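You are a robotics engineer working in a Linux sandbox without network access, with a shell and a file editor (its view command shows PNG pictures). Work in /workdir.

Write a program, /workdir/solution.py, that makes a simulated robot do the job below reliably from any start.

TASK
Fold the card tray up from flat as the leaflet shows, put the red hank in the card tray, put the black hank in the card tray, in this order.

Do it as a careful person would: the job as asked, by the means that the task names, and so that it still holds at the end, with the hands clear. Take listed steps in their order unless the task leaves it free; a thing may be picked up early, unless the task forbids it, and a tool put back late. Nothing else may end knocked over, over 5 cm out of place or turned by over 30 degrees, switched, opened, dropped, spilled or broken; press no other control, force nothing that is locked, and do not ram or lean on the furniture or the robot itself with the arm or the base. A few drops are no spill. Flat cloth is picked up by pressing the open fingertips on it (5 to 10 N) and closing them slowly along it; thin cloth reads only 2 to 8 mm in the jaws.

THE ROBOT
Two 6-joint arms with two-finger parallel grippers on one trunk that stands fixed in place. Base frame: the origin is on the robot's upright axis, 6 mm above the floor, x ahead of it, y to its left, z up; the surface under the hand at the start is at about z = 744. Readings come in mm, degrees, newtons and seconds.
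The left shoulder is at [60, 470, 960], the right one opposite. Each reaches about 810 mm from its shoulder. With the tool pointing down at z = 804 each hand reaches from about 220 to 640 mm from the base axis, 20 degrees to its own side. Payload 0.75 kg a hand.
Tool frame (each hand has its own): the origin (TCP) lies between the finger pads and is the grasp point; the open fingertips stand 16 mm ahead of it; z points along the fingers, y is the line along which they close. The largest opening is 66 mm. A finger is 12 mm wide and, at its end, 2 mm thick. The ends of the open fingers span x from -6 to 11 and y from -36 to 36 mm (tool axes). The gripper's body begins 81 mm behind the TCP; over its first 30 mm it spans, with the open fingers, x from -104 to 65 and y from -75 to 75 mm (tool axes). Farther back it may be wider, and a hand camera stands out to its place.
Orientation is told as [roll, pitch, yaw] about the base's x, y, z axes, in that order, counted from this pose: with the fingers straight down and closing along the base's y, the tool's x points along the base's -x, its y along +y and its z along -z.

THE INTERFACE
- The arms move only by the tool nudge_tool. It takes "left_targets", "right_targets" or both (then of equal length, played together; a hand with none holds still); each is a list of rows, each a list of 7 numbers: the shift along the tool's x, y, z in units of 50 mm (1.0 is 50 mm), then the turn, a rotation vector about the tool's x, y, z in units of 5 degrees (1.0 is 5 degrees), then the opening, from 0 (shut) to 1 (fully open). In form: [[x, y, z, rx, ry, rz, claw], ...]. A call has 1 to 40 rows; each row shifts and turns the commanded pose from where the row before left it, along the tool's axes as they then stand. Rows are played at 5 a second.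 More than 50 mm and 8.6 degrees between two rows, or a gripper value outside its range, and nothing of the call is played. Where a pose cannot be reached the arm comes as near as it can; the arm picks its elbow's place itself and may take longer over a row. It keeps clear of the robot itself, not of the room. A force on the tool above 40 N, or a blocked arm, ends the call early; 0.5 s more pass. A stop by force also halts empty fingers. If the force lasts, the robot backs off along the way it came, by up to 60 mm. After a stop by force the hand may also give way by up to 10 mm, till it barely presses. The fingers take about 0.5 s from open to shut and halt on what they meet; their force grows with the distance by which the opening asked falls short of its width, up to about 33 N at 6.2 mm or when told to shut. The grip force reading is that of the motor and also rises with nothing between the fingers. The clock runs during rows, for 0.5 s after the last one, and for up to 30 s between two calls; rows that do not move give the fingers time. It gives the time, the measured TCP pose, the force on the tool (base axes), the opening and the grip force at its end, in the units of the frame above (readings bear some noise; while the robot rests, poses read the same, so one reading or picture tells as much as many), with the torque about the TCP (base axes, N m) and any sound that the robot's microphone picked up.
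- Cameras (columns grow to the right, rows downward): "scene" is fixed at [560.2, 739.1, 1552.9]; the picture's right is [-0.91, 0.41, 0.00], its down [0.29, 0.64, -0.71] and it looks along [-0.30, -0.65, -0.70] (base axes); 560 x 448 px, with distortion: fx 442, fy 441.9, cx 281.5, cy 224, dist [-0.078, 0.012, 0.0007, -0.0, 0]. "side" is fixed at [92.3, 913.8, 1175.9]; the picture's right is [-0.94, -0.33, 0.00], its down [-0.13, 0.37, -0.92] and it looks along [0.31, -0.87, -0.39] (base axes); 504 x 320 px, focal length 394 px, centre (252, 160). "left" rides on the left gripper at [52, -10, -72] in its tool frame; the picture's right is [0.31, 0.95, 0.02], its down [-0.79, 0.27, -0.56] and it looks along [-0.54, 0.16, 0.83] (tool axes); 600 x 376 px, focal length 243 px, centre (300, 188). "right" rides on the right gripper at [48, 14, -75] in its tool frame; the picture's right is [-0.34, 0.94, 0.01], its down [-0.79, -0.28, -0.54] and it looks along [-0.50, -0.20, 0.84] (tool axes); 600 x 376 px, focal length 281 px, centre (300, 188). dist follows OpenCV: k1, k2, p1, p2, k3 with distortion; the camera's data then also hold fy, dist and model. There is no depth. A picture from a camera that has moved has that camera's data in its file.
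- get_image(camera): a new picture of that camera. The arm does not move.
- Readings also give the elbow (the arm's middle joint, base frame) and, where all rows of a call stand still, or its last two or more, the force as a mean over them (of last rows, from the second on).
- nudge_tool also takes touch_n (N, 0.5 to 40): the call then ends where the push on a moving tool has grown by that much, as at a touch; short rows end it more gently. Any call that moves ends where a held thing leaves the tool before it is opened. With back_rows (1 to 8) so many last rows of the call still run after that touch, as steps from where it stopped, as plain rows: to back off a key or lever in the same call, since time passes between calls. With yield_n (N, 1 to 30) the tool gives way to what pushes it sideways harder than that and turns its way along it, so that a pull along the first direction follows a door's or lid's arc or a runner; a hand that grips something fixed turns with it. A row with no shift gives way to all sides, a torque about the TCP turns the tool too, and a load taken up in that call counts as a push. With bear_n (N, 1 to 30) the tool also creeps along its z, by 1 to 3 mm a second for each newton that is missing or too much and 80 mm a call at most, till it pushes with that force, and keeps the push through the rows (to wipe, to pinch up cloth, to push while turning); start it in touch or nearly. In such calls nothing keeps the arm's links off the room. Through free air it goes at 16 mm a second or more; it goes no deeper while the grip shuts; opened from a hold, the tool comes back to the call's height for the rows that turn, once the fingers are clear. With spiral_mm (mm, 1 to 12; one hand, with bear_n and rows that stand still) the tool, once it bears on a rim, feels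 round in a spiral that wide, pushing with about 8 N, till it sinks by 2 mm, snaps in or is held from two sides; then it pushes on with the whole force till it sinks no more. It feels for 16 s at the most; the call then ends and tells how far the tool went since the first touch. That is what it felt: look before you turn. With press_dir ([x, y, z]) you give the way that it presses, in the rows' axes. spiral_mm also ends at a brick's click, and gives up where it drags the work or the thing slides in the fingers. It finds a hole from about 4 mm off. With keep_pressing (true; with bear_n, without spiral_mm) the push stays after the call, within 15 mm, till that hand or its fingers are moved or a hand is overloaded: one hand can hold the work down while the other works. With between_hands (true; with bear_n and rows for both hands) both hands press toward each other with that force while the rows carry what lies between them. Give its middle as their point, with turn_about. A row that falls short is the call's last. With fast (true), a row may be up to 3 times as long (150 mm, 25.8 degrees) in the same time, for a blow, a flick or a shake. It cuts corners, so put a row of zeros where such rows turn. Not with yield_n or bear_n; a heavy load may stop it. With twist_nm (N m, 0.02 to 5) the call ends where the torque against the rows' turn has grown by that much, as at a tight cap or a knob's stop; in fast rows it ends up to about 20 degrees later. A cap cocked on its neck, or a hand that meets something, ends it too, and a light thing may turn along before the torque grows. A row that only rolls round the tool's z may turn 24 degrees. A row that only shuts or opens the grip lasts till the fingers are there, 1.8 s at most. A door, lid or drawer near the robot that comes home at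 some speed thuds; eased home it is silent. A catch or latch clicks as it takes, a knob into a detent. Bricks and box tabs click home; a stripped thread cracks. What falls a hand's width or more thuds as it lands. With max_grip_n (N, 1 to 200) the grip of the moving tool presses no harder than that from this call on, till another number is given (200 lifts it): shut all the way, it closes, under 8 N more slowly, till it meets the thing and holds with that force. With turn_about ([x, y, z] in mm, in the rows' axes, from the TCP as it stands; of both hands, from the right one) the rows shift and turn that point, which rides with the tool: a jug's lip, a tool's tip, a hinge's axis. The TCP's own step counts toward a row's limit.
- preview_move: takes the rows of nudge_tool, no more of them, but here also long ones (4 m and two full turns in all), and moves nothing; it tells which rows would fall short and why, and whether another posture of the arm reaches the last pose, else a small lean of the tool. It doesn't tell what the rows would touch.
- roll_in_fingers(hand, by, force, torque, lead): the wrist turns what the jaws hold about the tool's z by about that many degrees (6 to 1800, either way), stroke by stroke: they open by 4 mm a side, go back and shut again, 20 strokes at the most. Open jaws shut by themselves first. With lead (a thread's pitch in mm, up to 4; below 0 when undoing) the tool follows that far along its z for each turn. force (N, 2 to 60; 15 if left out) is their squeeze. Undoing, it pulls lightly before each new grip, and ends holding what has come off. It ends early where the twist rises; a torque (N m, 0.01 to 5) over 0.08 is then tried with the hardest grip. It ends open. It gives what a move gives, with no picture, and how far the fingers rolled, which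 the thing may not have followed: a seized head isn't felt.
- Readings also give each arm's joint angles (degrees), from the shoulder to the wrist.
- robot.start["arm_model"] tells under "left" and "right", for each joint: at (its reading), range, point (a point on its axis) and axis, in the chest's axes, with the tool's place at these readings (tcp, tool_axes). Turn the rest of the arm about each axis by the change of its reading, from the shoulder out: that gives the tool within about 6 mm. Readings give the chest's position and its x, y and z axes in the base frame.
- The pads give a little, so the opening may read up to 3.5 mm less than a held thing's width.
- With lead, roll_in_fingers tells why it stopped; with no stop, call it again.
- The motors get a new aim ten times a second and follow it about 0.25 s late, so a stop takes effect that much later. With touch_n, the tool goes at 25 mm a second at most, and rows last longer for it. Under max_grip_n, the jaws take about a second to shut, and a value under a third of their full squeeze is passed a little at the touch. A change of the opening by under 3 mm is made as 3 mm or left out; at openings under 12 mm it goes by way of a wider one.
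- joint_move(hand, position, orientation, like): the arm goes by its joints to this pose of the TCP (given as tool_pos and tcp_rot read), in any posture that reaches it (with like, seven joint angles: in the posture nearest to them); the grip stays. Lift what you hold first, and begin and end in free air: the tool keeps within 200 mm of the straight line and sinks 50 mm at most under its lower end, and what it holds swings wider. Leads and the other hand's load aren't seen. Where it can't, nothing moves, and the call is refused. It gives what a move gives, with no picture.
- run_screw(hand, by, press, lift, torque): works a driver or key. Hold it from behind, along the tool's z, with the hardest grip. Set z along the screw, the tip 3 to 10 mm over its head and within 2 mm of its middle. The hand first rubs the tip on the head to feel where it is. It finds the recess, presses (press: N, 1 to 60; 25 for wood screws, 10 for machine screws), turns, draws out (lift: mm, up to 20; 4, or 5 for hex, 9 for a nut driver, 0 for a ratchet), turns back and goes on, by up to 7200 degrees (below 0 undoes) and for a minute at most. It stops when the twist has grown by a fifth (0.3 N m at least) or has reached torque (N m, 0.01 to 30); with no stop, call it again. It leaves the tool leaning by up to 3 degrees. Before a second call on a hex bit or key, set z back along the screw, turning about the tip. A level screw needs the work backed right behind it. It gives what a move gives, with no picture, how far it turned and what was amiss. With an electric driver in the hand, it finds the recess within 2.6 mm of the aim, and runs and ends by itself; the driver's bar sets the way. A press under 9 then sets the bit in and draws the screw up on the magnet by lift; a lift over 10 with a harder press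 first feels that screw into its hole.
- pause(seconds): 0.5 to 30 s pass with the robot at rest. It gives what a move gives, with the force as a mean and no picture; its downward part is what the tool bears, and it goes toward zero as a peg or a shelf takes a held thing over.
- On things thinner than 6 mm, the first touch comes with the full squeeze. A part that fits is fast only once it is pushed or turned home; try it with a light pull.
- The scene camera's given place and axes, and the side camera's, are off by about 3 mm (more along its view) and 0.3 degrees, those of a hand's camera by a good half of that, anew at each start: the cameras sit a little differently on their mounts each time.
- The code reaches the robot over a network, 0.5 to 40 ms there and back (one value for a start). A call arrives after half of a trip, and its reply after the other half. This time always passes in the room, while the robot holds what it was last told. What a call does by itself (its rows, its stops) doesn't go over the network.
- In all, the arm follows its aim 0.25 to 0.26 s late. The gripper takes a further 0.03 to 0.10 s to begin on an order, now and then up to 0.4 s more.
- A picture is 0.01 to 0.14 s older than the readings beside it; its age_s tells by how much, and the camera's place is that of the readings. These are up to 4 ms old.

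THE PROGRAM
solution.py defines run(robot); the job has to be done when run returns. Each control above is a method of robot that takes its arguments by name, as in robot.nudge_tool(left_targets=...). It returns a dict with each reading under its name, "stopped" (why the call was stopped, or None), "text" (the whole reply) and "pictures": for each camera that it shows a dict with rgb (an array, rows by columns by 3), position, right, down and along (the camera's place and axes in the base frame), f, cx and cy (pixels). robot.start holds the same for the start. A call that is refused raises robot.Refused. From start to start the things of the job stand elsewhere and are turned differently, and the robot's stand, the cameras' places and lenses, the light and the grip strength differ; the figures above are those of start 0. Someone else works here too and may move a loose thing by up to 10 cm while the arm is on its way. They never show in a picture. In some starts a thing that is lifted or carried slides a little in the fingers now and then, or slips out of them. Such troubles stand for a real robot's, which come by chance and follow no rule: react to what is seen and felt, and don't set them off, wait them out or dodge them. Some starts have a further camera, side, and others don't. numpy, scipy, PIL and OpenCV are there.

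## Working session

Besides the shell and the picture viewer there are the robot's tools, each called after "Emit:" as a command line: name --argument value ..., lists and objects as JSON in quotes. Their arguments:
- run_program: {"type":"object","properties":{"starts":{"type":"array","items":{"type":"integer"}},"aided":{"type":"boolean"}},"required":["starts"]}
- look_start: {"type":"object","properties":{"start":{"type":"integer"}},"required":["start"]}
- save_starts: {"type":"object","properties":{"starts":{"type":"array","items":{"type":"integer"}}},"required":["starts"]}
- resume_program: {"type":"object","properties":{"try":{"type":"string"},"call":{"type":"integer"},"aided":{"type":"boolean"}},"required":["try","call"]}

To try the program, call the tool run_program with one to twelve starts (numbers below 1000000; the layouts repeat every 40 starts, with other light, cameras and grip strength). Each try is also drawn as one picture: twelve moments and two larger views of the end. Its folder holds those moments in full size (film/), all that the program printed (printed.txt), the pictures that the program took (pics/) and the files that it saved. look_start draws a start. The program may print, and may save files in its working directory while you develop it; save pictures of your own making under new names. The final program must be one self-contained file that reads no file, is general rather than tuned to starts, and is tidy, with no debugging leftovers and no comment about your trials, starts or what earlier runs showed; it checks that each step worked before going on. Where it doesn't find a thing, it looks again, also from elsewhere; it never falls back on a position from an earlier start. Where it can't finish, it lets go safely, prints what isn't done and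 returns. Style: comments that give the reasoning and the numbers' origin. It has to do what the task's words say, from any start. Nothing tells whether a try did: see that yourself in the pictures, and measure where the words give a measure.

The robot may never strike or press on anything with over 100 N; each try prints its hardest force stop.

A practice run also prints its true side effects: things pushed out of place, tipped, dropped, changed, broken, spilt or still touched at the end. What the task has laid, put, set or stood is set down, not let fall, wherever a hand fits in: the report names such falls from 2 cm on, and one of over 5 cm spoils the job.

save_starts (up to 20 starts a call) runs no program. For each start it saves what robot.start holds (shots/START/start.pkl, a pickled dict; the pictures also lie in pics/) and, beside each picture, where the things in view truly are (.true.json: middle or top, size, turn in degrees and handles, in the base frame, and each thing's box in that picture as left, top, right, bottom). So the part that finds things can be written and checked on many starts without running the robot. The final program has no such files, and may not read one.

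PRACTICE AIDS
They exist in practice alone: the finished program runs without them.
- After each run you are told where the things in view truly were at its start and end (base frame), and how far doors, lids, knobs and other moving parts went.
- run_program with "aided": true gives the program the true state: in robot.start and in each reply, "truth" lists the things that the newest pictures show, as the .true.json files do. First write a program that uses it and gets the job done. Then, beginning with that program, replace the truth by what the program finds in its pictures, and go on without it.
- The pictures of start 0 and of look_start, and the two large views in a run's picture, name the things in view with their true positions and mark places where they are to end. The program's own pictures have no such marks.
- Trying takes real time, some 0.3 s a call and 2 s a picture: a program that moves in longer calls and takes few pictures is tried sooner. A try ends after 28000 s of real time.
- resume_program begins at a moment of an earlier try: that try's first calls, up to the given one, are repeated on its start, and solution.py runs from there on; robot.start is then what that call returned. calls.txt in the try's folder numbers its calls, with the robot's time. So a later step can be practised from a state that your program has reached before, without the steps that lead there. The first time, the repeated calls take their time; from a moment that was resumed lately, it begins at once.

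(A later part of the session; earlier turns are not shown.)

```bash
cd /workdir && cat src/a_base.py src/b_model.py src/c_vision.py
```

```text
import re
from collections import Counter
from contextlib import suppress

import cv2
import numpy as np
from scipy.ndimage import map_coordinates
from scipy.spatial.transform import Rotation


class Failed(Exception):
    """A step could not be done."""


# ---------------------------------------------------------------- geometry (mm, degrees)

def vec(*a):
    return np.array(a, float)


def unit(v):
    return v / np.maximum(np.linalg.norm(v, axis=-1, keepdims=True), 1e-9)


def sin(a):
    return np.sin(np.radians(a))


def cos(a):
    return np.cos(np.radians(a))


def rot_x(a):
    c, s = cos(a), sin(a)
    return np.array([[1, 0, 0], [0, c, -s], [0, s, c]])


def rot_y(a):
    c, s = cos(a), sin(a)
    return np.array([[c, 0, s], [0, 1, 0], [-s, 0, c]])


def rot_z(a):
    c, s = cos(a), sin(a)
    return np.array([[c, -s, 0], [s, c, 0], [0, 0, 1]])


def rot(turn):
    return cv2.Rodrigues(np.radians(turn))[0]


def turn_of(R):
    return Rotation.from_matrix(R).as_rotvec(degrees=True)


UP = vec(0, 0, 1)
DOWNWARD = np.diag([-1.0, 1, -1])  # the tool's axes at roll = pitch = yaw = 0


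# ---------------------------------------------------------------- the arms

SIDE = {'left': 1, 'right': -1}
HAND_AT = {1: 'left', -1: 'right'}
# Link lengths as robot.start["arm_model"] gives them; the upper arm is cranked.
UPPER_ARM, FOREARM, HAND = vec(59.55, 0, 300), 300.0, 199.74
FLANGE = np.array([[0, 0, 1.0], [0, 1, 0], [-1, 0, 0]])
JOINT_MIN, JOINT_MAX = vec(-175, -104, 2, -175, -105, -175), vec(175, 70, 178, 175, 126, 175)
PLATFORM_FRONT, PLATFORM_TOP = 175, 833  # the plate that carries the arms


def shoulder(hand):
    return vec(60, 470 * SIDE[hand], 960)


def forward(hand, q):
    """The tool's place and axes at joint angles q. The left arm's rolls count mirrored."""
    m = -SIDE[hand]
    upper = rot_z(m * q[0]) @ rot_y(q[1])
    fore = upper @ rot_y(q[2] - 90)
    last = fore @ rot_x(m * q[3]) @ rot_y(q[4]) @ rot_x(m * q[5])
    return shoulder(hand) + upper @ UPPER_ARM + fore[:, 0] * FOREARM + last[:, 0] * HAND, last @ FLANGE


def inverse(hand, p, R):
    """The joint angles, elbow up, for a tool pose or a stack of them, and how many mm of reach are to spare."""
    m = -SIDE[hand]
    d = p - R[..., 2] * HAND - shoulder(hand)
    span, upper = np.linalg.norm(d, axis=-1), np.linalg.norm(UPPER_ARM)
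    yaw, rise = np.degrees([np.arctan2(d[..., 1], d[..., 0]), np.arcsin(d[..., 2] / span)])
    at_shoulder, at_wrist = (np.degrees(np.arccos(np.clip((a * a + span ** 2 - b * b) / (2 * a * span), -1, 1)))
                             for a, b in ((upper, FOREARM), (FOREARM, upper)))
    lift = 90 - rise - at_shoulder - np.degrees(np.arctan2(UPPER_ARM[0], UPPER_ARM[2]))
    pitch = at_wrist - rise
    M = Rotation.from_euler('ZY', np.stack([yaw, pitch], -1), degrees=True).inv().as_matrix() @ R @ FLANGE.T
    roll, bend, spin = np.degrees([np.arctan2(M[..., 1, 0], -M[..., 2, 0]), np.arccos(np.clip(M[..., 0, 0], -1, 1)),
                                   np.arctan2(M[..., 0, 1], M[..., 0, 2])])
    return np.stack([m * yaw, lift, pitch - lift + 90, m * roll, bend, m * spin], -1), upper + FOREARM - span


def to_spare(hand, p, R):
    """How far a pose is from the arm's limits, in mm; a degree of a joint's range counts as 2 mm."""
    q, reach = inverse(hand, p, R)
    return np.minimum(reach, 2 * np.minimum(q - JOINT_MIN, JOINT_MAX - q).min(-1))


def read_pose(reply, hand):
    R = Rotation.from_euler('xyz', reply[hand + '_tcp_rot'], degrees=True).as_matrix()
    return np.array(reply[hand + '_tool_pos'], float), R @ DOWNWARD


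def read_joints(reply, hand):
    return np.delete(np.array(reply[hand + '_joint angles'], float), 2)  # the third is always 0


# ---------------------------------------------------------------- the model of tray, cameras and arms
# All that is estimated lies in one vector x. Tray axes: X across the tray, away from the robot, Y along
# it to the left, Z up, from the table under the middle of its floor. `side` is -1 for the long wall
# next to the robot and 1 for the far one; `end` is 1 for the left end and -1 for the right one.

SIGNS = (-1, 1)
PLACE, TABLE, SIZE = [0, 1, 2], [3], [4, 5, 6]  # x, y, yaw; table height; length, width, wall height
WALL = {-1: 7, 1: 8}  # crease angles, 0 when flat
EAR = {(-1, -1): 9, (-1, 1): 10, (1, -1): 11, (1, 1): 12}
OUTER, TOP, INNER = {-1: 13, 1: 16}, {-1: 14, 1: 17}, {-1: 15, 1: 18}
FLOOR = 6  # panels go by the index of their crease; the floor has none
MOUNT = {name: list(range(19 + 6 * i, 25 + 6 * i)) for i, name in enumerate(('scene', 'side', 'left', 'right'))}
ZERO = {'left': list(range(43, 49)), 'right': list(range(49, 55))}  # true joint angles less their readings
UNKNOWNS = 55

CARD = 3.0  # thickness
PLY = 3.4  # outer wall, ear and inner wall come to lie this far apart


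def blank(x):
    """Each panel of the flat blank as (index, parent, point on its crease, the crease's axis, outline).

    The cut's proportions are measured on rectified close views of the blank. Outlines run anticlockwise.
    """
    length, width, height = x[SIZE]
    l, w = length / 2, width / 2
    root, tip = l - PLY, l - PLY + 0.47 * width
    top, hem = l + height, l + 2 * height + PLY

    def strip(y0, y1, w0, w1):
        return [(-w0, y0), (w0, y0), (w1, y1), (-w1, y1)]

    def mirrored(outline, side, end):
        return (np.array(outline) * (side, end))[::side * end]

    panels = [(FLOOR, None, None, None, np.array(strip(-l, l, w, w)))]
    for side in SIGNS:
        outline = [(w, -root), (w + height, -root), (w + height, root), (w, root)]
        panels.append((WALL[side], FLOOR, (side * w, 0), (0, -side), mirrored(outline, side, 1)))
        for end in SIGNS:
            outline = [(w + 2.5, root), (w + height - 2, root), (w + height - 4, tip - 26),
                       (w + height - 17, tip), (w + 7.5, tip), (w + 3.5, tip - 4)]
            panels.append((EAR[side, end], WALL[side], (0, end * root), (end, 0), mirrored(outline, side, end)))
    for end in SIGNS:
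        for index, parent, outline in ((OUTER[end], FLOOR, strip(l, top, w + 1.5, w + 1.5)),
                                       (TOP[end], OUTER[end], strip(top, top + 2 * PLY, w - 2.5, w - 2.5)),
                                       (INNER[end], TOP[end], strip(top + 2 * PLY, hem, w - 2.5, w - 3.5))):
            panels.append((index, parent, (0, end * outline[0][1]), (end, 0), mirrored(outline, 1, end)))
        for side in SIGNS:
            tab = np.array(strip(hem, hem + CARD, 0.093 * width, 0.085 * width)) + (0.275 * width, 0)
            panels.append((('tab', side, end), INNER[end], None, None, mirrored(tab, side, end)))
    return panels


def folded(x):
    """The panels in the base frame: index -> (corners of the mid-plane, normal of the side that began on top)."""
    frames = {FLOOR: (rot_z(x[2]), vec(x[0], x[1], x[3] + CARD / 2))}
    out = {}
    for index, parent, point, axis, outline in blank(x):
        R, t = frames[parent or FLOOR]
        if axis:
            fold = rot_x(axis[0] * x[index]) if axis[0] else rot_y(axis[1] * x[index])
            point = vec(*point, 0)
            R, t = frames[index] = R @ fold, t + R @ (point - fold @ point)
        out[index] = outline @ R[:, :2].T + t, R[:, 2]
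    return out


def to_base(x, *p):
    return rot_z(x[2]) @ np.ravel(p) + x[[0, 1, 3]]


def to_tray(x, p):
    return (p - x[[0, 1, 3]]) @ rot_z(x[2])


# ---------------------------------------------------------------- pictures

class Shot:
    """One picture, sorted into card (1), grey table (-1) and anything else (0), and into the hanks' colours."""

    def __init__(self, name, picture, reply, palettes):
        self.name = name
        self.position = np.array(picture['position'], float)
        self.axes = np.array([picture[k] for k in ('right', 'down', 'along')], float).T
        self.focal = vec(picture['f'], picture.get('fy', picture['f']))
        self.centre = vec(picture['cx'], picture['cy']) - 0.5
        self.dist = picture.get('dist')
        self.joints = read_joints(reply, name) if name in SIDE else None
        self.tool = read_pose(reply, name) if name in SIDE else None
        rgb = cv2.GaussianBlur(np.asarray(picture['rgb'], np.float32), (0, 0), 0.7)
        self.size = np.array(rgb.shape[1::-1])
        self.light = rgb.mean(2) / np.percentile(rgb.mean(2), 90)
        # Ratios of colours do not change with shade. A camera's cast is taken from all its pictures: the table
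        # and the card are the two commonest values of red over blue that lie 0.25 to 0.55 (as a log) apart.
        r, g, b = np.log(rgb + 6).transpose(2, 0, 1)
        warm, green, lit = r - b, g - (r + b) / 2, self.light > 0.5
        counts = palettes[name] = palettes.get(name, 0) + np.histogram(warm[lit], 150, (-0.4, 1.1))[0]
        counts = np.convolve(counts, np.hanning(7), 'same')
        apart = np.arange(150) - np.arange(150)[:, None]
        pairs = np.outer(counts, counts) * ((apart > 22) & (apart < 58))
        grey, brown = np.array(np.unravel_index(pairs.argmax(), pairs.shape)) / 100 - 0.395
        self.warm = (warm - grey) / (brown - grey)
        self.green = green - np.median(green[lit & (abs(self.warm) < 0.3)] if (lit & (abs(self.warm) < 0.3)).any() else 0)
        kind = np.clip(2 * self.warm - 1, -1, 1)
        # The robot is under 0.3 of the table's brightness. Card in shade is as dark, but keeps its colour.
        sure = np.clip((self.light - np.where(kind > 0, 0.15, 0.33)) / 0.08, 0, 1)
        self.card = (kind * sure * (abs(self.green - 0.04) < 0.2) * (self.warm < 2.2)).astype(np.float32)
        # Red over green is 0.16 on card and over 0.6 on the red hank, which is also flecked with green and yellow.
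        vivid = ((warm - grey) / 2 - self.green > 0.45) | (self.green > 0.27)
        dull = cv2.blur(np.float32(vivid), (15, 15)) < 0.1
        self.cord = {'red': vivid, 'black': (self.light < 0.42) & dull & (self.card < 0.5)}

    def camera(self, x):
        """Where the camera truly was, by the mount's and the joints' errors in x."""
        mount = x[MOUNT[self.name]]
        position, axes = self.position + self.axes @ mount[:3], self.axes @ rot(mount[3:])
        if self.joints is None:
            return position, axes
        (p0, R0), (p1, R1) = forward(self.name, self.joints), forward(self.name, self.joints + x[ZERO[self.name]])
        return p1 + R1 @ R0.T @ (position - p0), R1 @ R0.T @ axes

    def project(self, camera, points):
        d = (points - camera[0]) @ camera[1]
        uv = d[..., :2] / np.maximum(d[..., 2:], 1)
        if self.dist is not None:
            k1, k2, p1, p2, k3 = self.dist
            u, v = uv[..., 0], uv[..., 1]
            r2 = np.minimum(u * u + v * v, 1.5)
            k = 1 + r2 * (k1 + r2 * (k2 + r2 * k3))
            uv = np.stack([u * k + 2 * p1 * u * v + p2 * (r2 + 2 * u * u),
                           v * k + 2 * p2 * u * v + p1 * (r2 + 2 * v * v)], -1)
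        return self.centre + self.focal * uv

    def shape(self, camera, panels):
        """The picture that the panels would make: 1 on card, -1 beside it."""
        mask = np.zeros(self.size[::-1] * 2, np.uint8)
        for corners, normal in panels.values():
            solid = np.r_[corners + normal * CARD / 2, corners - normal * CARD / 2]
            depth = (solid - camera[0]) @ camera[1][:, 2] - 10
            front, back = depth > 0, depth <= 0
            if front.any():  # what lies behind the lens is cut off
                share = (depth[front, None] / (depth[front, None] - depth[back]))[..., None]
                cut = solid[front, None] + share * (solid[back] - solid[front, None])
                uv = self.project(camera, np.r_[solid[front], cut.reshape(-1, 3)])
                hull = cv2.convexHull(np.round((uv * 2 + 0.5) * 4).astype(np.int32))
                cv2.fillConvexPoly(mask, hull, 200, shift=2)
        return cv2.resize(mask, None, fx=0.5, fy=0.5, interpolation=cv2.INTER_AREA) / 100.0 - 1


def sample(image, uv):
    return map_coordinates(image, [uv[..., 1], uv[..., 0]], order=1)


def corner_table(panels):
    """All corners in one array, with their panels' normals."""
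    return (np.concatenate([c for c, _ in panels.values()]),
            np.concatenate([np.broadcast_to(n, c.shape) for c, n in panels.values()]))


def match_outline(shot, x, reach):
    """Seek the model's outline in a picture, up to `reach` pixels across it.

    Gives a function of (x, corner table) for the misses in pixels, and how many points were plainly wrong,
    with card on both sides or table on both sides.
    """
    camera, panels = shot.camera(x), folded(x)
    corners, normals = corner_table(panels)
    sizes = np.cumsum([0] + [len(c) for c, _ in panels.values()])
    following = np.concatenate([np.roll(np.arange(a, b), -1) for a, b in zip(sizes, sizes[1:])])
    counts = (np.linalg.norm(corners[following] - corners, axis=1) / 6).astype(int)
    first = np.repeat(np.arange(len(corners)), counts)
    share = np.concatenate([(np.arange(n) + 0.5) / max(n, 1) for n in counts])[:, None]
    first, share = np.r_[first, first], np.r_[share, share]  # either side of an edge may face the table
    second = following[first]
    points, along = corners[first] + share * (corners[second] - corners[first]), corners[second] - corners[first]
    uv = shot.project(camera, points)
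    across = unit(shot.project(camera, points + unit(along)) - uv)[:, ::-1] * (1, -1)
    across[len(across) // 2:] *= -1
    face = np.sign(((shot.project(camera, points + normals[first]) - uv) * across).sum(1))[:, None] * CARD / 2
    uv = shot.project(camera, points + face * normals[first])
    shape = shot.shape(camera, panels)
    keep = ((sample(shape, uv + 1.5 * across) < -0.8) & (sample(shape, uv + 4 * across) < -0.8)
            & ((points - camera[0]) @ camera[1][:, 2] > 20) & (sample(shape, uv - across) > 0))
    first, second, share, face, uv, across = (a[keep] for a in (first, second, share, face, uv, across))

    half = int(np.clip(reach / 2, 5, 14))  # the window on each side, in half pixels
    steps = np.arange(-2 * reach - half, 2 * reach + half + 1) / 2
    line = sample(shot.card, uv[:, None] + steps[:, None] * across[:, None])
    windows = np.lib.stride_tricks.sliding_window_view(line, 2 * half + 1, axis=1)
    inside, outside = windows[..., :half].mean(2), -windows[..., half + 1:].mean(2)
    score, steps, rows = inside + outside, steps[half:-half], np.arange(len(uv))
    best = np.clip((score - 0.3 * abs(steps) / reach).argmax(1), 1, len(steps) - 2) if len(uv) else rows
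    before, at, after = (score[rows, best + k] for k in (-1, 0, 1))
    shift = steps[best] + np.clip((before - after) / np.minimum(before - 2 * at + after, -1e-6), -2, 2) / 4
    found = (inside[rows, best] > 0.3) & (outside[rows, best] > 0.3) & (abs(shift) < reach - 0.4)
    wrong = int((~found & (inside[:, 2 * reach] * outside[:, 2 * reach] < -0.4)).sum())
    first, second, share, face, across = (a[found] for a in (first, second, share, face, across))
    goal = (uv[found] * across).sum(1) + shift[found]

    def misses(x, table):
        corners, normals = table
        points = corners[first] + share * (corners[second] - corners[first]) + face * normals[first]
        return (shot.project(shot.camera(x), points) * across).sum(1) - goal

    return misses, wrong


def match_fingers(shot, x, reach):
    """The same for the open fingertips, which tie a hand's camera to its tool."""
    # The three edges that bound a fingertip as its camera sees it (tool axes), from many pictures.
    edges = np.array([[(8.1, 35.9, 16), (12.15, 44.5, -4)], [(-1.55, 33.2, 16), (8.1, 33.2, 16)],
                      [(-1.55, 33.2, 16), (-8.7, 35.2, -4)]])
    edges = np.r_[edges, edges * (1, -1, 1)].repeat(6, 0)
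    along = edges[:, 1] - edges[:, 0]
    points = edges[:, 0] + np.tile(np.linspace(0.2, 0.8, 6), 6)[:, None] * along
    p, R = shot.tool

    def seen(x, points):
        mount = x[MOUNT[shot.name]]
        return shot.project((shot.position + shot.axes @ mount[:3], shot.axes @ rot(mount[3:])), points @ R.T + p)

    uv = seen(x, points)
    across = unit(seen(x, points + unit(along)) - uv)[:, ::-1] * (1, -1)
    middle = vec(5, 0, 0) + np.sign(points) * (0, 38, 0)
    across *= np.sign(((uv - seen(x, middle)) * across).sum(1))[:, None]
    steps = np.arange(-4 * reach - 4, 4 * reach + 5) / 4
    line = sample(shot.light, uv[:, None] + steps[:, None] * across[:, None])
    rise = (line[:, 8:] - line[:, :-8]) * (line[:, :-8] < 0.5)
    found = rise.max(1) > 0.15
    goal = (uv * across).sum(1) + steps[4:-4][rise.argmax(1)]
    return (lambda x, table: 3 * ((seen(x, points) * across).sum(1) - goal)[found]), 0


def refine(x, prior, spread, matchers, reaches):
    """Fit the unknowns that have a spread to the pictures, seeking ever nearer.

    Gives x, and the share of the outline in view that was found where x puts it.
    """
    x, free = x.copy(), np.flatnonzero(spread)
    nudges = np.eye(UNKNOWNS)[free] * 0.01
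    for reach in reaches:
        matches = [match(shot, x, reach) for match, shot in matchers]
        scale = max(0.7, reach / 5)

        def misses(y, index=None):
            table = corner_table(folded(y))
            return [m(y, table) if index is None or index < MOUNT['scene'][0]
                    or index in MOUNT[shot.name] + ZERO.get(shot.name, []) else None
                    for (m, _), (_, shot) in zip(matches, matchers)]

        parts = misses(x)
        miss = np.concatenate(parts)
        J = np.array([np.concatenate([0 * a if b is None else (b - a) / 0.01 for a, b in zip(parts, misses(x + d, i))])
                      for i, d in zip(free, nudges)]).T
        step, stiff = np.zeros(len(free)), np.diag(spread[free] ** -2.0)
        for _ in range(6):  # points along one edge err together, so each counts for a ninth
            weight = 1 / (scale ** 2 + (miss + J @ step) ** 2) / 9
            step = np.linalg.solve(J.T @ (J * weight[:, None]) + stiff,
                                   stiff @ (prior - x)[free] - J.T @ (weight * miss))
        x[free] += step
    return x, len(miss) / (len(miss) + sum(wrong for _, wrong in matches) + 5)


MAP_CORNER, MAP_END = vec(100, -700), vec(780, 700)  # the part of the table that is searched


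def from_above(shot, x, image, z, cell):
    """A picture's values laid on the level z, with the base's x down the rows and its y along them."""
    grid = np.stack(np.meshgrid(*(np.arange(a, b, cell) for a, b in zip(MAP_CORNER, MAP_END)), [z], indexing='ij'), -1)
    camera = shot.camera(x)
    return (sample(image, shot.project(camera, grid)) * ((grid - camera[0]) @ camera[1][:, 2] > 20))[..., 0]


def find_tray(shots, x, turns, scales=(1,)):
    """The tray's rough place: the shape that it would show each camera is tried everywhere on the table."""
    cell, half, best = 5, 72, (-np.inf, x)
    views = [cv2.copyMakeBorder(from_above(shot, x, shot.card, x[3], cell).astype(np.float32), *[half] * 4,
                                cv2.BORDER_CONSTANT) for shot in shots]
    for scale in scales:
        for turn in turns:
            y, fit = x.copy(), 0
            y[2], y[SIZE] = x[2] + turn, x[SIZE] * scale
            for shot, view in zip(shots, views):
                eye, cut = shot.camera(x)[0], np.zeros((2 * half + 1,) * 2, np.uint8)
                for corners, _ in folded(y).values():
                    shadow = (eye + (corners - eye) * (eye[2] - x[3]) / (eye[2] - corners[:, 2:]))[:, :2] - x[:2]
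                    cv2.fillConvexPoly(cut, np.round(shadow[:, ::-1] / cell + half).astype(np.int32), 1)
                kernel = (2.0 * cut - cv2.dilate(cut, np.ones((9, 9)))).astype(np.float32)
                fit = fit + cv2.matchTemplate(view, kernel, cv2.TM_CCORR) / abs(kernel).sum()
            if fit.max() > best[0]:
                y[:2] = MAP_CORNER + np.array(np.unravel_index(fit.argmax(), fit.shape)) * cell
                best = fit.max(), y
    return best[1]


def agreement(shots, x):
    panels = folded(x)
    return sum((shot.card * shot.shape(shot.camera(x), panels)).sum() for shot in shots)


def find_hank(shot, x, colour):
    """How much the likeliest spot in a picture looks like a hank (1 at best), its middle and its heading.

    A hank is two lobes of cord, together about 130 by 46 mm and 24 high, with a band round its waist.
    """
    cell, half = 4, 23
    view = from_above(shot, x, np.float32(2.0 * shot.cord[colour] - 1), x[3] + 12, cell)
    if colour == 'red':  # the shadows between its strands count as cord
        view = cv2.morphologyEx(view, cv2.MORPH_CLOSE, np.ones((5, 5)))
    view = cv2.copyMakeBorder(view, *[half] * 4, cv2.BORDER_CONSTANT)
    grid = cell * (np.indices((2 * half + 1,) * 2).transpose(1, 2, 0) - half)

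    def distances(middle, heading):  # from the waist, and from the spine
        along, across = abs((grid - middle) @ rot_z(heading)[:2, :2]).transpose(2, 0, 1)
        return along, np.hypot(np.maximum(along - 44, 0), across)

    def kernel(heading):
        along, out = distances(0, heading)
        lobes, around, band = (out < 19) & (along > 12), (out > 34) & (out < 46), (along < 5) & (out < 14)
        weights = lobes / lobes.sum() - around / around.sum() - 0.3 * (colour == 'black') * band / band.sum()
        return np.float32(weights / abs(weights).sum())

    fits = np.array([cv2.matchTemplate(view, kernel(heading), cv2.TM_CCORR) for heading in range(0, 180, 10)])
    turn, row, column = np.unravel_index(fits.argmax(), fits.shape)
    cord, middle, heading = view[row:row + 2 * half + 1, column:column + 2 * half + 1] > 0, 0, 10 * turn
    for _ in range(3 if fits.max() > 0.4 else 0):
        points = grid[cord & (distances(middle, heading)[1] < 30)]
        middle, axis = points.mean(0), np.linalg.eigh(np.cov(points.T))[1][:, 1]
        heading = np.degrees(np.arctan2(axis[1], axis[0]))
    return fits.max(), MAP_CORNER + cell * vec(row, column) + middle, heading
```

```bash
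cd /workdir && cat src/d_motion.py src/e_look.py src/f_poses.py
```

```text
# ---------------------------------------------------------------- moving the hands

FULL_GAP = 66.0
# In free air a joint stops this far short of its command (friction), and lies this far off it (weight).
SLACK, SAG = vec(0.1, 0.75, 0.5, 0.08, 0.3, 0.27), vec(0, 0.35, -0.1, 0, 0.1, 0)
STIFFNESS = vec(68, 265, 227, 50, 70, 10) * 1000  # N mm a radian, from how far pushes deflect the joints
MOST_LEAD = vec(4, 1, 1, 2, 2, 2)  # about 8 N at the fingers
MOST_TWIST = 7400  # N mm at the waist; from about 8300 on the robot takes the arm for blocked


def jacobian(hand, q):
    return np.array([forward(hand, q + d)[0] - forward(hand, q - d)[0] for d in np.eye(6)]).T / np.radians(2)


def fingertip(finger=0, gap=0.0):
    """The end of the finger on the tool's +y (1) or -y (-1) side, or the point between them, in tool axes."""
    return vec(3.3, finger * gap / 2, 16)


def leaning(spin, x=0.0, y=0.0):
    """Tool axes: straight down, turned by spin, then tipped so that the fingers point toward +x and +y."""
    return rot_x(y) @ rot_y(-x) @ rot_z(spin) @ DOWNWARD


def placed(tip, R, gap, finger=0):
    """The hand's pose (TCP, axes, opening) that puts a fingertip at a place."""
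    return tip - R @ fingertip(finger, gap), R, gap


def shifted(pose, by):
    return pose[0] + by, pose[1], pose[2]


def joints_for(hand, pose):
    q, reach = inverse(hand, *pose[:2])
    if reach < 1:
        raise Failed(f'a place is out of the {hand} arm\'s reach')
    return q


def lifted(pose, level):
    """The pose raised, if need be, till both fingertips are above a level."""
    p, R, gap = pose
    return shifted(pose, max(0, level - min((p + R @ fingertip(finger, gap))[2] for finger in SIGNS)) * UP)


def reachable(hand, pose):
    """The pose drawn toward the shoulder, if need be, till it is well within reach."""
    while inverse(hand, *pose[:2])[1] < 15:
        pose = shifted(pose, 5 * unit((shoulder(hand) - pose[0] + HAND * pose[1][:, 2]) * (1, 1, 0.1)))
    return pose


class Hands:
    """Moves the hands to true poses, making up for the joints' zero errors and friction."""

    def __init__(self, robot):
        self.robot, self.reply = robot, robot.start
        self.x = np.zeros(UNKNOWNS)
        self.command = {h: read_pose(self.reply, h) for h in SIDE}
        self.gap = {h: float(np.clip(self.reply[h + '_finger_gap'], 0, FULL_GAP)) for h in SIDE}
        self.heading = {h: np.zeros(6) for h in SIDE}  # the way that each joint last turned
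        self.lead = {h: np.zeros(6) for h in SIDE}  # how far a load held each joint back in the last move
        self.clicks = 0

    def pose(self, hand):
        (p, R), q = read_pose(self.reply, hand), read_joints(self.reply, hand)
        (p0, R0), (p1, R1) = forward(hand, q), forward(hand, q + self.x[ZERO[hand]])
        return p + p1 - p0, R1 @ R0.T @ R, self.gap[hand]

    def tip(self, hand, finger=0):
        p, R, gap = self.pose(hand)
        return p + R @ fingertip(finger, gap)

    def force(self, hand):
        return np.array(self.reply[hand + '_wrist_force'], float)

    def opening(self, hand):
        return self.reply[hand + '_finger_gap']

    def carries(self, hand):
        return self.gap[hand] == 0 and self.opening(hand) > 25

    def call(self, control, **arguments):
        self.reply = control(**arguments)
        self.clicks += sum(sounds.count('click') for sounds in re.findall('heard:.*', self.reply['text']))

    def wait(self, seconds):
        self.call(self.robot.pause, seconds=seconds)

    def rest(self, hand):
        """The command under which the hand would stay where it is, pressing on nothing."""
        q = read_joints(self.reply, hand)
        p, R = forward(hand, q + SLACK * self.heading[hand] - SAG)
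        # Stops and pressing calls shift the robot's command unseen, but seldom turn it.
        if np.linalg.norm(turn_of(R.T @ self.command[hand][1])) < 2.5:
            R = self.command[hand][1]
        return read_pose(self.reply, hand)[0] + p - forward(hand, q)[0], R

    def send(self, commands, **options):
        """Play lists of commanded poses, one row each. Gives the rows played and why they ended early, or None."""
        count = len(next(iter(commands.values())))
        for start in range(0, count, 40):
            rows = {}
            for hand, poses in commands.items():
                chain = [self.command[hand]] + poses[start:start + 40]
                rows[hand + '_targets'] = [
                    [float(v) for v in (*(b[0] - a[0]) @ a[1] / 50, *turn_of(a[1].T @ b[1]) / 5,
                                        np.clip(b[2] / FULL_GAP, 0, 1))] for a, b in zip(chain, chain[1:])]
            self.call(self.robot.nudge_tool, **rows, **options)
            stopped = self.reply['stopped']
            row = re.search(r'row (\d+)', stopped or '')
            played = min(count, start + (int(row.group(1)) if row else 40))
            for hand, poses in commands.items():
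                self.command[hand] = read_pose(self.reply, hand) if stopped else poses[played - 1][:2]
                self.gap[hand] = poses[played - 1][2]
            if stopped and re.search('passed its limit|blocked', stopped):
                raise Failed(stopped)
            if any(float(mm) > 8 for mm in re.findall(r'short by ([\d.]+) mm', self.reply['text'])):
                raise Failed('an arm fell short')
            if stopped:
                break
        return played, stopped

    def move(self, paths, step=20.0, firm=False, carrying=False, **options):
        """Move hands through their lists of poses, by `step` mm a row at most.

        A firm move expects the load that held the last move back, and leads it by as much.
        """
        chains = {hand: [self.pose(hand)] for hand in paths}
        for goals in zip(*paths.values()):
            legs = [(chain, chain[-1], goal, turn_of(chain[-1][1].T @ goal[1]))
                    for chain, goal in zip(chains.values(), goals)]
            rows = 1 + int(max(max(np.linalg.norm(b[0] - a[0]) / step, np.linalg.norm(turn) / 5)
                               for _, a, b, turn in legs))
            for chain, a, b, turn in legs:
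                chain += [(a[0] + t * (b[0] - a[0]), a[1] @ rot(t * turn), a[2] + t * (b[2] - a[2]))
                          for t in np.arange(1, rows + 1) / rows]
        commands, headings, aims = {}, {}, {}
        for hand, chain in chains.items():
            joints = [inverse(hand, *chain[0][:2])[0]] + [joints_for(hand, pose) for pose in chain[1:]]
            if not firm:
                self.command[hand], self.lead[hand] = self.rest(hand), np.zeros(6)
            commands[hand], headings[hand] = [], [self.heading[hand]]
            for before, q, (_, _, gap) in zip(joints, joints[1:], chain[1:]):
                headings[hand].append(np.clip(headings[hand][-1] + (q - before) / 0.1, -1, 1))
                aims[hand] = q - self.x[ZERO[hand]] + self.lead[hand]
                commands[hand].append((*forward(hand, aims[hand] + SLACK * headings[hand][-1] - SAG), gap))
        played, stopped = self.send(commands, **options)
        for hand in paths:
            self.heading[hand] = headings[hand][played]
            self.lead[hand] = np.clip(aims[hand] - read_joints(self.reply, hand), -MOST_LEAD, MOST_LEAD) * (not stopped)
        if stopped and 'held thing' in stopped:
            if carrying:
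                raise Failed('it slipped out of the fingers')
            # The robot also stops when card that merely lay between the fingers leaves them.
            self.move({hand: chain[played + 1:] or chain[-1:] for hand, chain in chains.items()}, step, **options)

    def give(self, hand):
        """The matrix of how far (mm) the command must lead the hand to push with 1 N: the joints are springs."""
        J = jacobian(hand, read_joints(self.reply, hand))
        return J / STIFFNESS @ J.T

    def shift(self, hand, by, rows, **options):
        """Shift the command, keeping whatever push it has built up."""
        p, R = self.command[hand]
        self.send({hand: [(p + by * (k + 1) / rows, R, self.gap[hand]) for k in range(rows)]}, **options)

    def open(self, hand, gap):
        """Only the fingers move, with their full force."""
        self.gap[hand] = min(gap, FULL_GAP)
        self.shift(hand, 0 * UP, 3, max_grip_n=200)

    def bear(self, hand, force, way, by, rows, **options):
        """Shift while the robot keeps up a force, its command creeping along `way`."""
        self.shift(hand, by, rows, bear_n=float(np.clip(force @ unit(way), 1, 30)),
                   press_dir=[float(v) for v in unit(way) @ self.command[hand][1]], **options)

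    def across(self, hand):
        """The way that the waist moves the hand. The arm is softest, and its force reading truest, that way."""
        return unit(np.cross(UP, self.tip(hand) - shoulder(hand)))

    def sideways(self, hand, force):
        """The shift that brings the waist's share of the push to that of `force`."""
        way = self.across(hand)
        return self.give(hand) @ way * ((force + self.force(hand)) @ way)

    def ease(self, hand):
        """Take the push out of a hand's command."""
        for least in (7, 11, 11):  # friction alone reads as up to 8 N
            if np.linalg.norm(self.force(hand)) > least:
                self.shift(hand, self.give(hand) @ self.force(hand) * 0.8, 5)

    def travel(self, goals, level, **options):
        """Straight up to a level, then to above the goals, with each joint turning evenly."""
        paths = {}
        for hand, goal in goals.items():
            if np.linalg.norm(self.force(hand)) > 9:
                self.ease(hand)
            start = lifted(self.pose(hand), level)
            q0, q1 = joints_for(hand, start), joints_for(hand, lifted(goal, level))
            paths[hand] = [start] + [lifted((*forward(hand, q0 + t * (q1 - q0)), goal[2]), level)
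                                     for t in np.linspace(0.2, 1, 5)]
        self.move(paths, 30, **options)


# ---------------------------------------------------------------- looking

GOOD_FIT = 0.75  # the share of the outline that has to match
LIKE_A_HANK = 0.62  # hanks score 0.7 to 1, other things seldom over 0.6


class Eyes(Hands):
    """Keeps x, the estimate of tray, cameras and arms, up to date."""

    def __init__(self, robot):
        super().__init__(robot)
        self.palettes = {}
        pictures = robot.start['pictures']
        self.fixed = {name: np.array(pictures[name]['position']) for name in ('scene', 'side') if name in pictures}
        for name, picture in pictures.items():
            Shot(name, picture, robot.start, self.palettes)
        self.x[PLACE + TABLE + SIZE] = 400, 0, 0, 747, 215, 145, 57
        self.drift = np.zeros(UNKNOWNS)  # how far each unknown may change between two looks
        self.drift[PLACE] = 30, 30, 10
        self.unsure = []  # creases that a hand has worked since the last look
        self.hanks = {}
        self.footprint = None

    def shoot(self, *names):
        return [Shot(name, self.robot.get_image(camera=name)['pictures'][name], self.reply, self.palettes)
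                for name in names]

    def level(self):
        """The height at which the fingertips clear the tray."""
        height = self.x[SIZE[2]] * (2 if set(self.unsure) & set(OUTER.values()) else 1)
        return max(self.x[3] + height, corner_table(folded(self.x))[0][:, 2].max()) + 20

    def park(self, *hands):
        """High over the table, where the arm hides the least of it from the fixed cameras."""
        table = np.mgrid[250:601:50, -300:301:50, 747:748].reshape(3, -1).T

        def hidden(hand, pose):
            q = joints_for(hand, pose)
            elbow = shoulder(hand) + rot_z(-SIDE[hand] * q[0]) @ rot_y(q[1]) @ UPPER_ARM
            joints = [shoulder(hand), elbow, pose[0] + HAND * UP, pose[0]]
            arm = np.linspace(joints[:-1], joints[1:], 4).reshape(-1, 3)
            return sum((np.linalg.norm(np.cross(unit(table - eye)[:, None], arm - eye), axis=-1) < 65).any(1).mean() / k
                       for k, eye in enumerate(self.fixed.values(), 1))

        self.travel({hand: min(((vec(x, SIDE[hand] * y, 1030), leaning(-30 * SIDE[hand]), FULL_GAP)
                                for x, y in ((300, 430), (150, 230), (420, 430), (270, 600))),
                               key=lambda pose: hidden(hand, pose)) for hand in hands or SIDE}, self.x[3] + 140)

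    def survey(self):
        """Find the blank, and calibrate cameras and arms on its outline."""
        spread = np.zeros(UNKNOWNS)
        spread[PLACE + TABLE + SIZE] = 50, 50, 20, 8, 20, 12, 5
        for name in self.fixed:  # the errors of mounts and joints are as the robot's description gives them
            spread[MOUNT[name]] = 3, 3, 6, 0.35, 0.35, 0.35
        self.park()
        shots = self.shoot(*self.fixed)
        guess = find_tray(shots, self.x, np.arange(-88, 90, 4) - self.x[2], (0.92, 1, 1.08))
        matchers = [(match_outline, shot) for shot in shots]
        x = refine(guess, guess, spread, matchers, (10, 6, 3))[0]
        for hand, end in SIDE.items():
            # Views that differ in every joint tell the joints' errors apart.
            for spin, lean_x, lean_y, aim, height in ((90, 10, 10, (-30, 150), 130), (135, 5, 25, (20, 80), 130),
                                                      (90, 5, 42, (0, 90), 100), (90, 0, 20, (-30, -20), 110),
                                                      (45, 15, 25, (0, 20), 170), (0, 10, 15, (-90, 30), 130)):
                R = leaning(-end * spin, lean_x, -end * lean_y)
                tip = to_base(x, aim[0], end * aim[1], 0) + R[:, 2] * height / R[2, 2]
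                tip[:2] = np.clip(tip[:2], (290, -400), (400, 400))
                self.travel({hand: reachable(hand, placed(tip, R, FULL_GAP))}, x[3] + 80)
                matchers.append((match_outline, *self.shoot(hand)))
            matchers += [(match_fingers, shot) for _, shot in matchers[-2:]]
            spread[MOUNT[hand] + ZERO[hand]] = 1.5, 2, 2.5, 0.17, 0.17, 0.17, 1.5, 0.6, 0.6, 3, 2, 2
            self.park(hand)
        shots = self.shoot(*self.fixed)
        if refine(x, x, self.drift / 100, [(match_outline, shot) for shot in shots], (2,))[1] < GOOD_FIT:
            raise Failed('the blank was not found, or it was moved meanwhile')
        x, fit = refine(x, guess, spread, matchers, (40, 25, 15, 8, 5, 3, 3))
        if fit < GOOD_FIT:
            raise Failed('the pictures of the blank do not agree')
        self.x, self.footprint = x, corner_table(folded(x))[0][:, :2]
        for colour in ('red', 'black'):
            self.spot(colour, [shot for match, shot in matchers if match is match_outline])

    def expect(self, crease, angle):
        """A hand works this crease: the next look tries all its angles, and favours this one."""
        self.x[crease], self.drift[crease] = angle, 4
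        self.unsure.append(crease)

    def look(self):
        """Find the tray's place and its creases' angles anew. Gives how far it has moved."""
        # A hank in the fingers fills that hand's picture.
        shots = self.shoot(*self.fixed, *(hand for hand in SIDE if not self.carries(hand)))
        x, fit = self.fitted(shots, self.x)
        if fit < GOOD_FIT:
            found = find_tray(shots[:len(self.fixed)], self.x, range(-48, 49, 4))
            x, fit = max((x, fit), self.fitted(shots, found), key=lambda result: result[1])
        if fit < GOOD_FIT - 0.15:
            raise Failed('the tray could not be made out')
        moved = np.linalg.norm((x - self.x)[PLACE] * (1, 1, 2))
        self.x, self.unsure = x, []
        return moved

    def fitted(self, shots, x):
        matchers, expected = [(match_outline, shot) for shot in shots], x
        x = refine(x, x, self.drift * (np.arange(UNKNOWNS) < 3), matchers, (14, 7))[0]
        for crease in sorted(set(self.unsure)) * min(2, len(set(self.unsure))):
            trials = np.tile(x, (32, 1))
            trials[:, crease] = np.arange(-8, 120, 4)
            x = max(trials, key=lambda trial: agreement(shots, trial) - 2 * abs(trial - expected)[crease])
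        return refine(x, x, self.drift, matchers, (9, 5, 4))

    def spot(self, colour, shots):
        """Note where a hank lies, by the best of the pictures that agree. Tells whether it was seen."""
        found = [hank for hank in (find_hank(shot, self.x, colour) for shot in shots) if hank[0] > LIKE_A_HANK]
        if found:
            self.hanks[colour] = max(found, key=lambda hank: hank[0] + sum(
                fit - LIKE_A_HANK for fit, middle, _ in found if np.linalg.norm(middle - hank[1]) < 40))[1:]
        return bool(found)

    def look_over(self, place):
        """A picture from high over a place, by the nearer hand."""
        end = 1 if place[1] > 0 else -1
        self.park(HAND_AT[-end])
        self.travel({HAND_AT[end]: overlooking(self.x, end, place)}, self.level())
        return self.shoot(HAND_AT[end])

    def seek(self, colour):
        """Find a hank: where it is thought to be, else in the tray or on any part of the table."""
        known = [self.hanks[colour][0]] if colour in self.hanks else []
        table = [vec(x, end * y) for end in SIGNS for x, y in ((330, 250), (520, 300), (430, 520))]
        for place in known + [self.x[:2]] + table:
            # What looks like it from afar is looked at again from right above.
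            if (self.spot(colour, self.look_over(place) + self.shoot(*self.fixed))
                    and self.spot(colour, self.look_over(self.hanks[colour][0]))):
                return
        raise Failed(f'the {colour} hank is nowhere to be seen')


# ---------------------------------------------------------------- where the hands go
# `end` also names the hand on that side. Each hand leans toward its own shoulder, for reach and to leave the
# other one room. A finger flares by 19 degrees along the tool's x and by 25 on its outer face.

def on_tray(x, tip, R, gap=0.0, finger=0):
    return placed(to_base(x, tip), rot_z(x[2]) @ R, gap, finger)


def outward(side, angle):
    """The way from a long wall's crease to its free edge (tray axes)."""
    return vec(side * cos(angle), 0, sin(angle))


def standing_by(x, end):
    tip = vec(np.clip(x[0] - 40, 320, 400), x[1] + end * 200, x[3] + 120)
    return placed(tip, leaning(0, 0, -end * 25), FULL_GAP)


def holding(x, end, across, along, lean=25):
    """The shut fingers on the card. If the tray's end points far from the shoulder, the hand leans that way less."""
    swing = np.interp(-end * x[2], (15, 35), (0, 40))
    return on_tray(x, (across, along, 6), rot_z(end * swing) @ leaning(0, 0, -end * lean))


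def prising(x, end, side, along, off=0.0, up=0.0):
    """The outer finger's lowest corner at the foot of a long wall's edge; the other finger is 14 mm up."""
    _, width, height = x[SIZE]
    R = leaning(-end * 90, -12 * side, -end * 26)
    tip = side * (width / 2 + height * cos(x[WALL[side]]) + off), along, up + 4.8 * abs(R[2, 0])
    return on_tray(x, tip, R, FULL_GAP, end * side)


def sweeping(x, end, side, along, angle, off=0.0):
    """The outer finger behind a long wall, reaching far enough past its edge for the wall to lag a little."""
    _, width, height = x[SIZE]
    edge = vec(side * (width / 2 + off), along, CARD / 2) + height * outward(side, angle)
    past = np.interp(angle, (20, 35, 70, 95), (14, 19, 19, 13))
    tip = edge - past * outward(side, max(angle, 78)) + CARD / 2 * outward(side, angle - 90)
    gap = np.interp(angle, (30, 60), (FULL_GAP, 50))
    return on_tray(x, tip, leaning(-end * 90, -5 * side, -end * 22), gap, end * side)


def pinching(x, end, side, gap=0.0, depth=25.0, roll=0.0):
    """The fingers astride a standing long wall, with the tray rolled up about its opposite edge."""
    _, width, height = x[SIZE]
    tilt, rolled, pivot = rot_y(side * (90 - x[WALL[side]])), rot_y(-side * roll), vec(-side * width / 2, 0, 0)
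    tip = vec(side * width / 2, end * 35, CARD / 2) + tilt @ UP * (height - depth)
    return on_tray(x, pivot + rolled @ (tip - pivot), rolled @ tilt @ leaning(-end * 90, 0, -end * 20), gap)


def straddling(x, end, side, angle, gap, up=14.0):
    """The fingers astride an ear, far enough out that their flare clears the long wall."""
    length, width, _ = x[SIZE]
    tilt = rot_y(side * np.interp(angle, (0, 45, 120), (7, 6, 0)))
    tip = tilt @ vec(-side * sin(angle) * 0.35 * width, end * cos(angle) * 0.35 * width, up)
    return on_tray(x, vec(side * width / 2, end * (length / 2 - PLY), 0) + tip,
                   tilt @ leaning(side * end * (angle - 90)), gap)


def wedging(x, end, side, under, angle):
    """The lower finger's tip under an end flap, `under` mm in from its hem."""
    length, width, height = x[SIZE]
    radius = 2 * height + PLY - under
    tip = side * np.interp(angle, (10, 50), (45, 30)), end * (length / 2 + radius * cos(angle)), radius * sin(angle)
    return on_tray(x, tip, leaning(0, 0, -end * 45), FULL_GAP, end)


def righting(x, end, side, off):
    """The outer finger beside a standing long wall."""
    _, width, height = x[SIZE]
    tip = side * (width / 2 + CARD / 2 + off), end * 45, height - 12
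    return on_tray(x, tip, leaning(end * 90, 0, -end * 15), 30, -end * side)


TUCK_AT = 10  # across the tray; the holding hand is off the middle the other way, so that the grippers pass


def tucking(x, end, outer, bent, along=42.0, pinched=False):
    """The leading finger on an inner wall, `along` mm from its crease, with that wall `bent` from upright.

    When pinched, the trailing finger backs the outer wall, which sets the lean and the opening.
    """
    length, _, height = x[SIZE]

    def way(angle):  # in from the end's crease, and up
        return vec(-cos(angle), sin(angle))

    lead = (vec(0, CARD / 2) + height * way(outer) + 2 * PLY * way((outer + 90 + bent) / 2)
            + along * way(90 + bent) + 2 * way(bent))
    span = lead - min(height - 14, lead[1]) * way(outer) - CARD / 2 * way(outer - 90) if pinched else 60 * way(150)
    R = leaning(0, 0, -end * np.degrees(np.arctan2(span[1], span[0])))
    return on_tray(x, (TUCK_AT, end * (length / 2 - lead[0]), lead[1]), R, np.linalg.norm(span), -end)


def squeezing(x, end, up, gap):
    """The fingers astride a doubled end wall, the trailing one against its outside."""
    return on_tray(x, (TUCK_AT, end * (x[SIZE[0]] / 2 - max(PLY, (gap - CARD) / 2)), up), DOWNWARD, gap)


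def seating(x, end, up):
    """The shut fingers on top of a doubled end wall."""
    length, _, height = x[SIZE]
    return on_tray(x, (TUCK_AT, end * (length / 2 - 5), height + up), leaning(-end * 90, 0, -end * 5))


def floor_hold(x, end):
    """Where a hand holds the floor as near its own end as its flare allows: across, along, lean."""
    length, width, height = x[SIZE]
    return 40 - width / 2, end * (length / 2 - 13 - 0.87 * height), 20


def flap_hold(x, end):
    return 0, end * (x[SIZE[0]] / 2 + 35), 20


def laying(x, end, side, gap):
    """A hank beside a long wall. Leaning toward that wall lets the finger's outer face go down along it."""
    across = side * min(gap / 2 + 6, x[SIZE[1]] / 2 - gap / 2 - 17)
    return on_tray(x, (across, 0, 10), leaning(-end * 90, side * 17, -end * 8), gap)


def overlooking(x, end, place):
    """The hand's camera looks outward past the fingers, and has a hank at this place wholly in view."""
    hand = HAND_AT[end]
    way = unit(place - shoulder(hand)[:2])
    R = leaning(np.degrees(np.arctan2(way[1], way[0])))
    return reachable(hand, placed(vec(*place - 75 * way, x[3] + 200), R, FULL_GAP))


def grasping(x, end, hank, spin, lean):
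    """The open fingers on either side of a hank's waist, leaning toward the shoulder."""
    middle, heading = hank
    R = leaning(heading + spin, *lean * unit(middle - shoulder(HAND_AT[end])[:2]))
    return lifted(placed(vec(*middle, x[3]), R, FULL_GAP), x[3] + 5)
```

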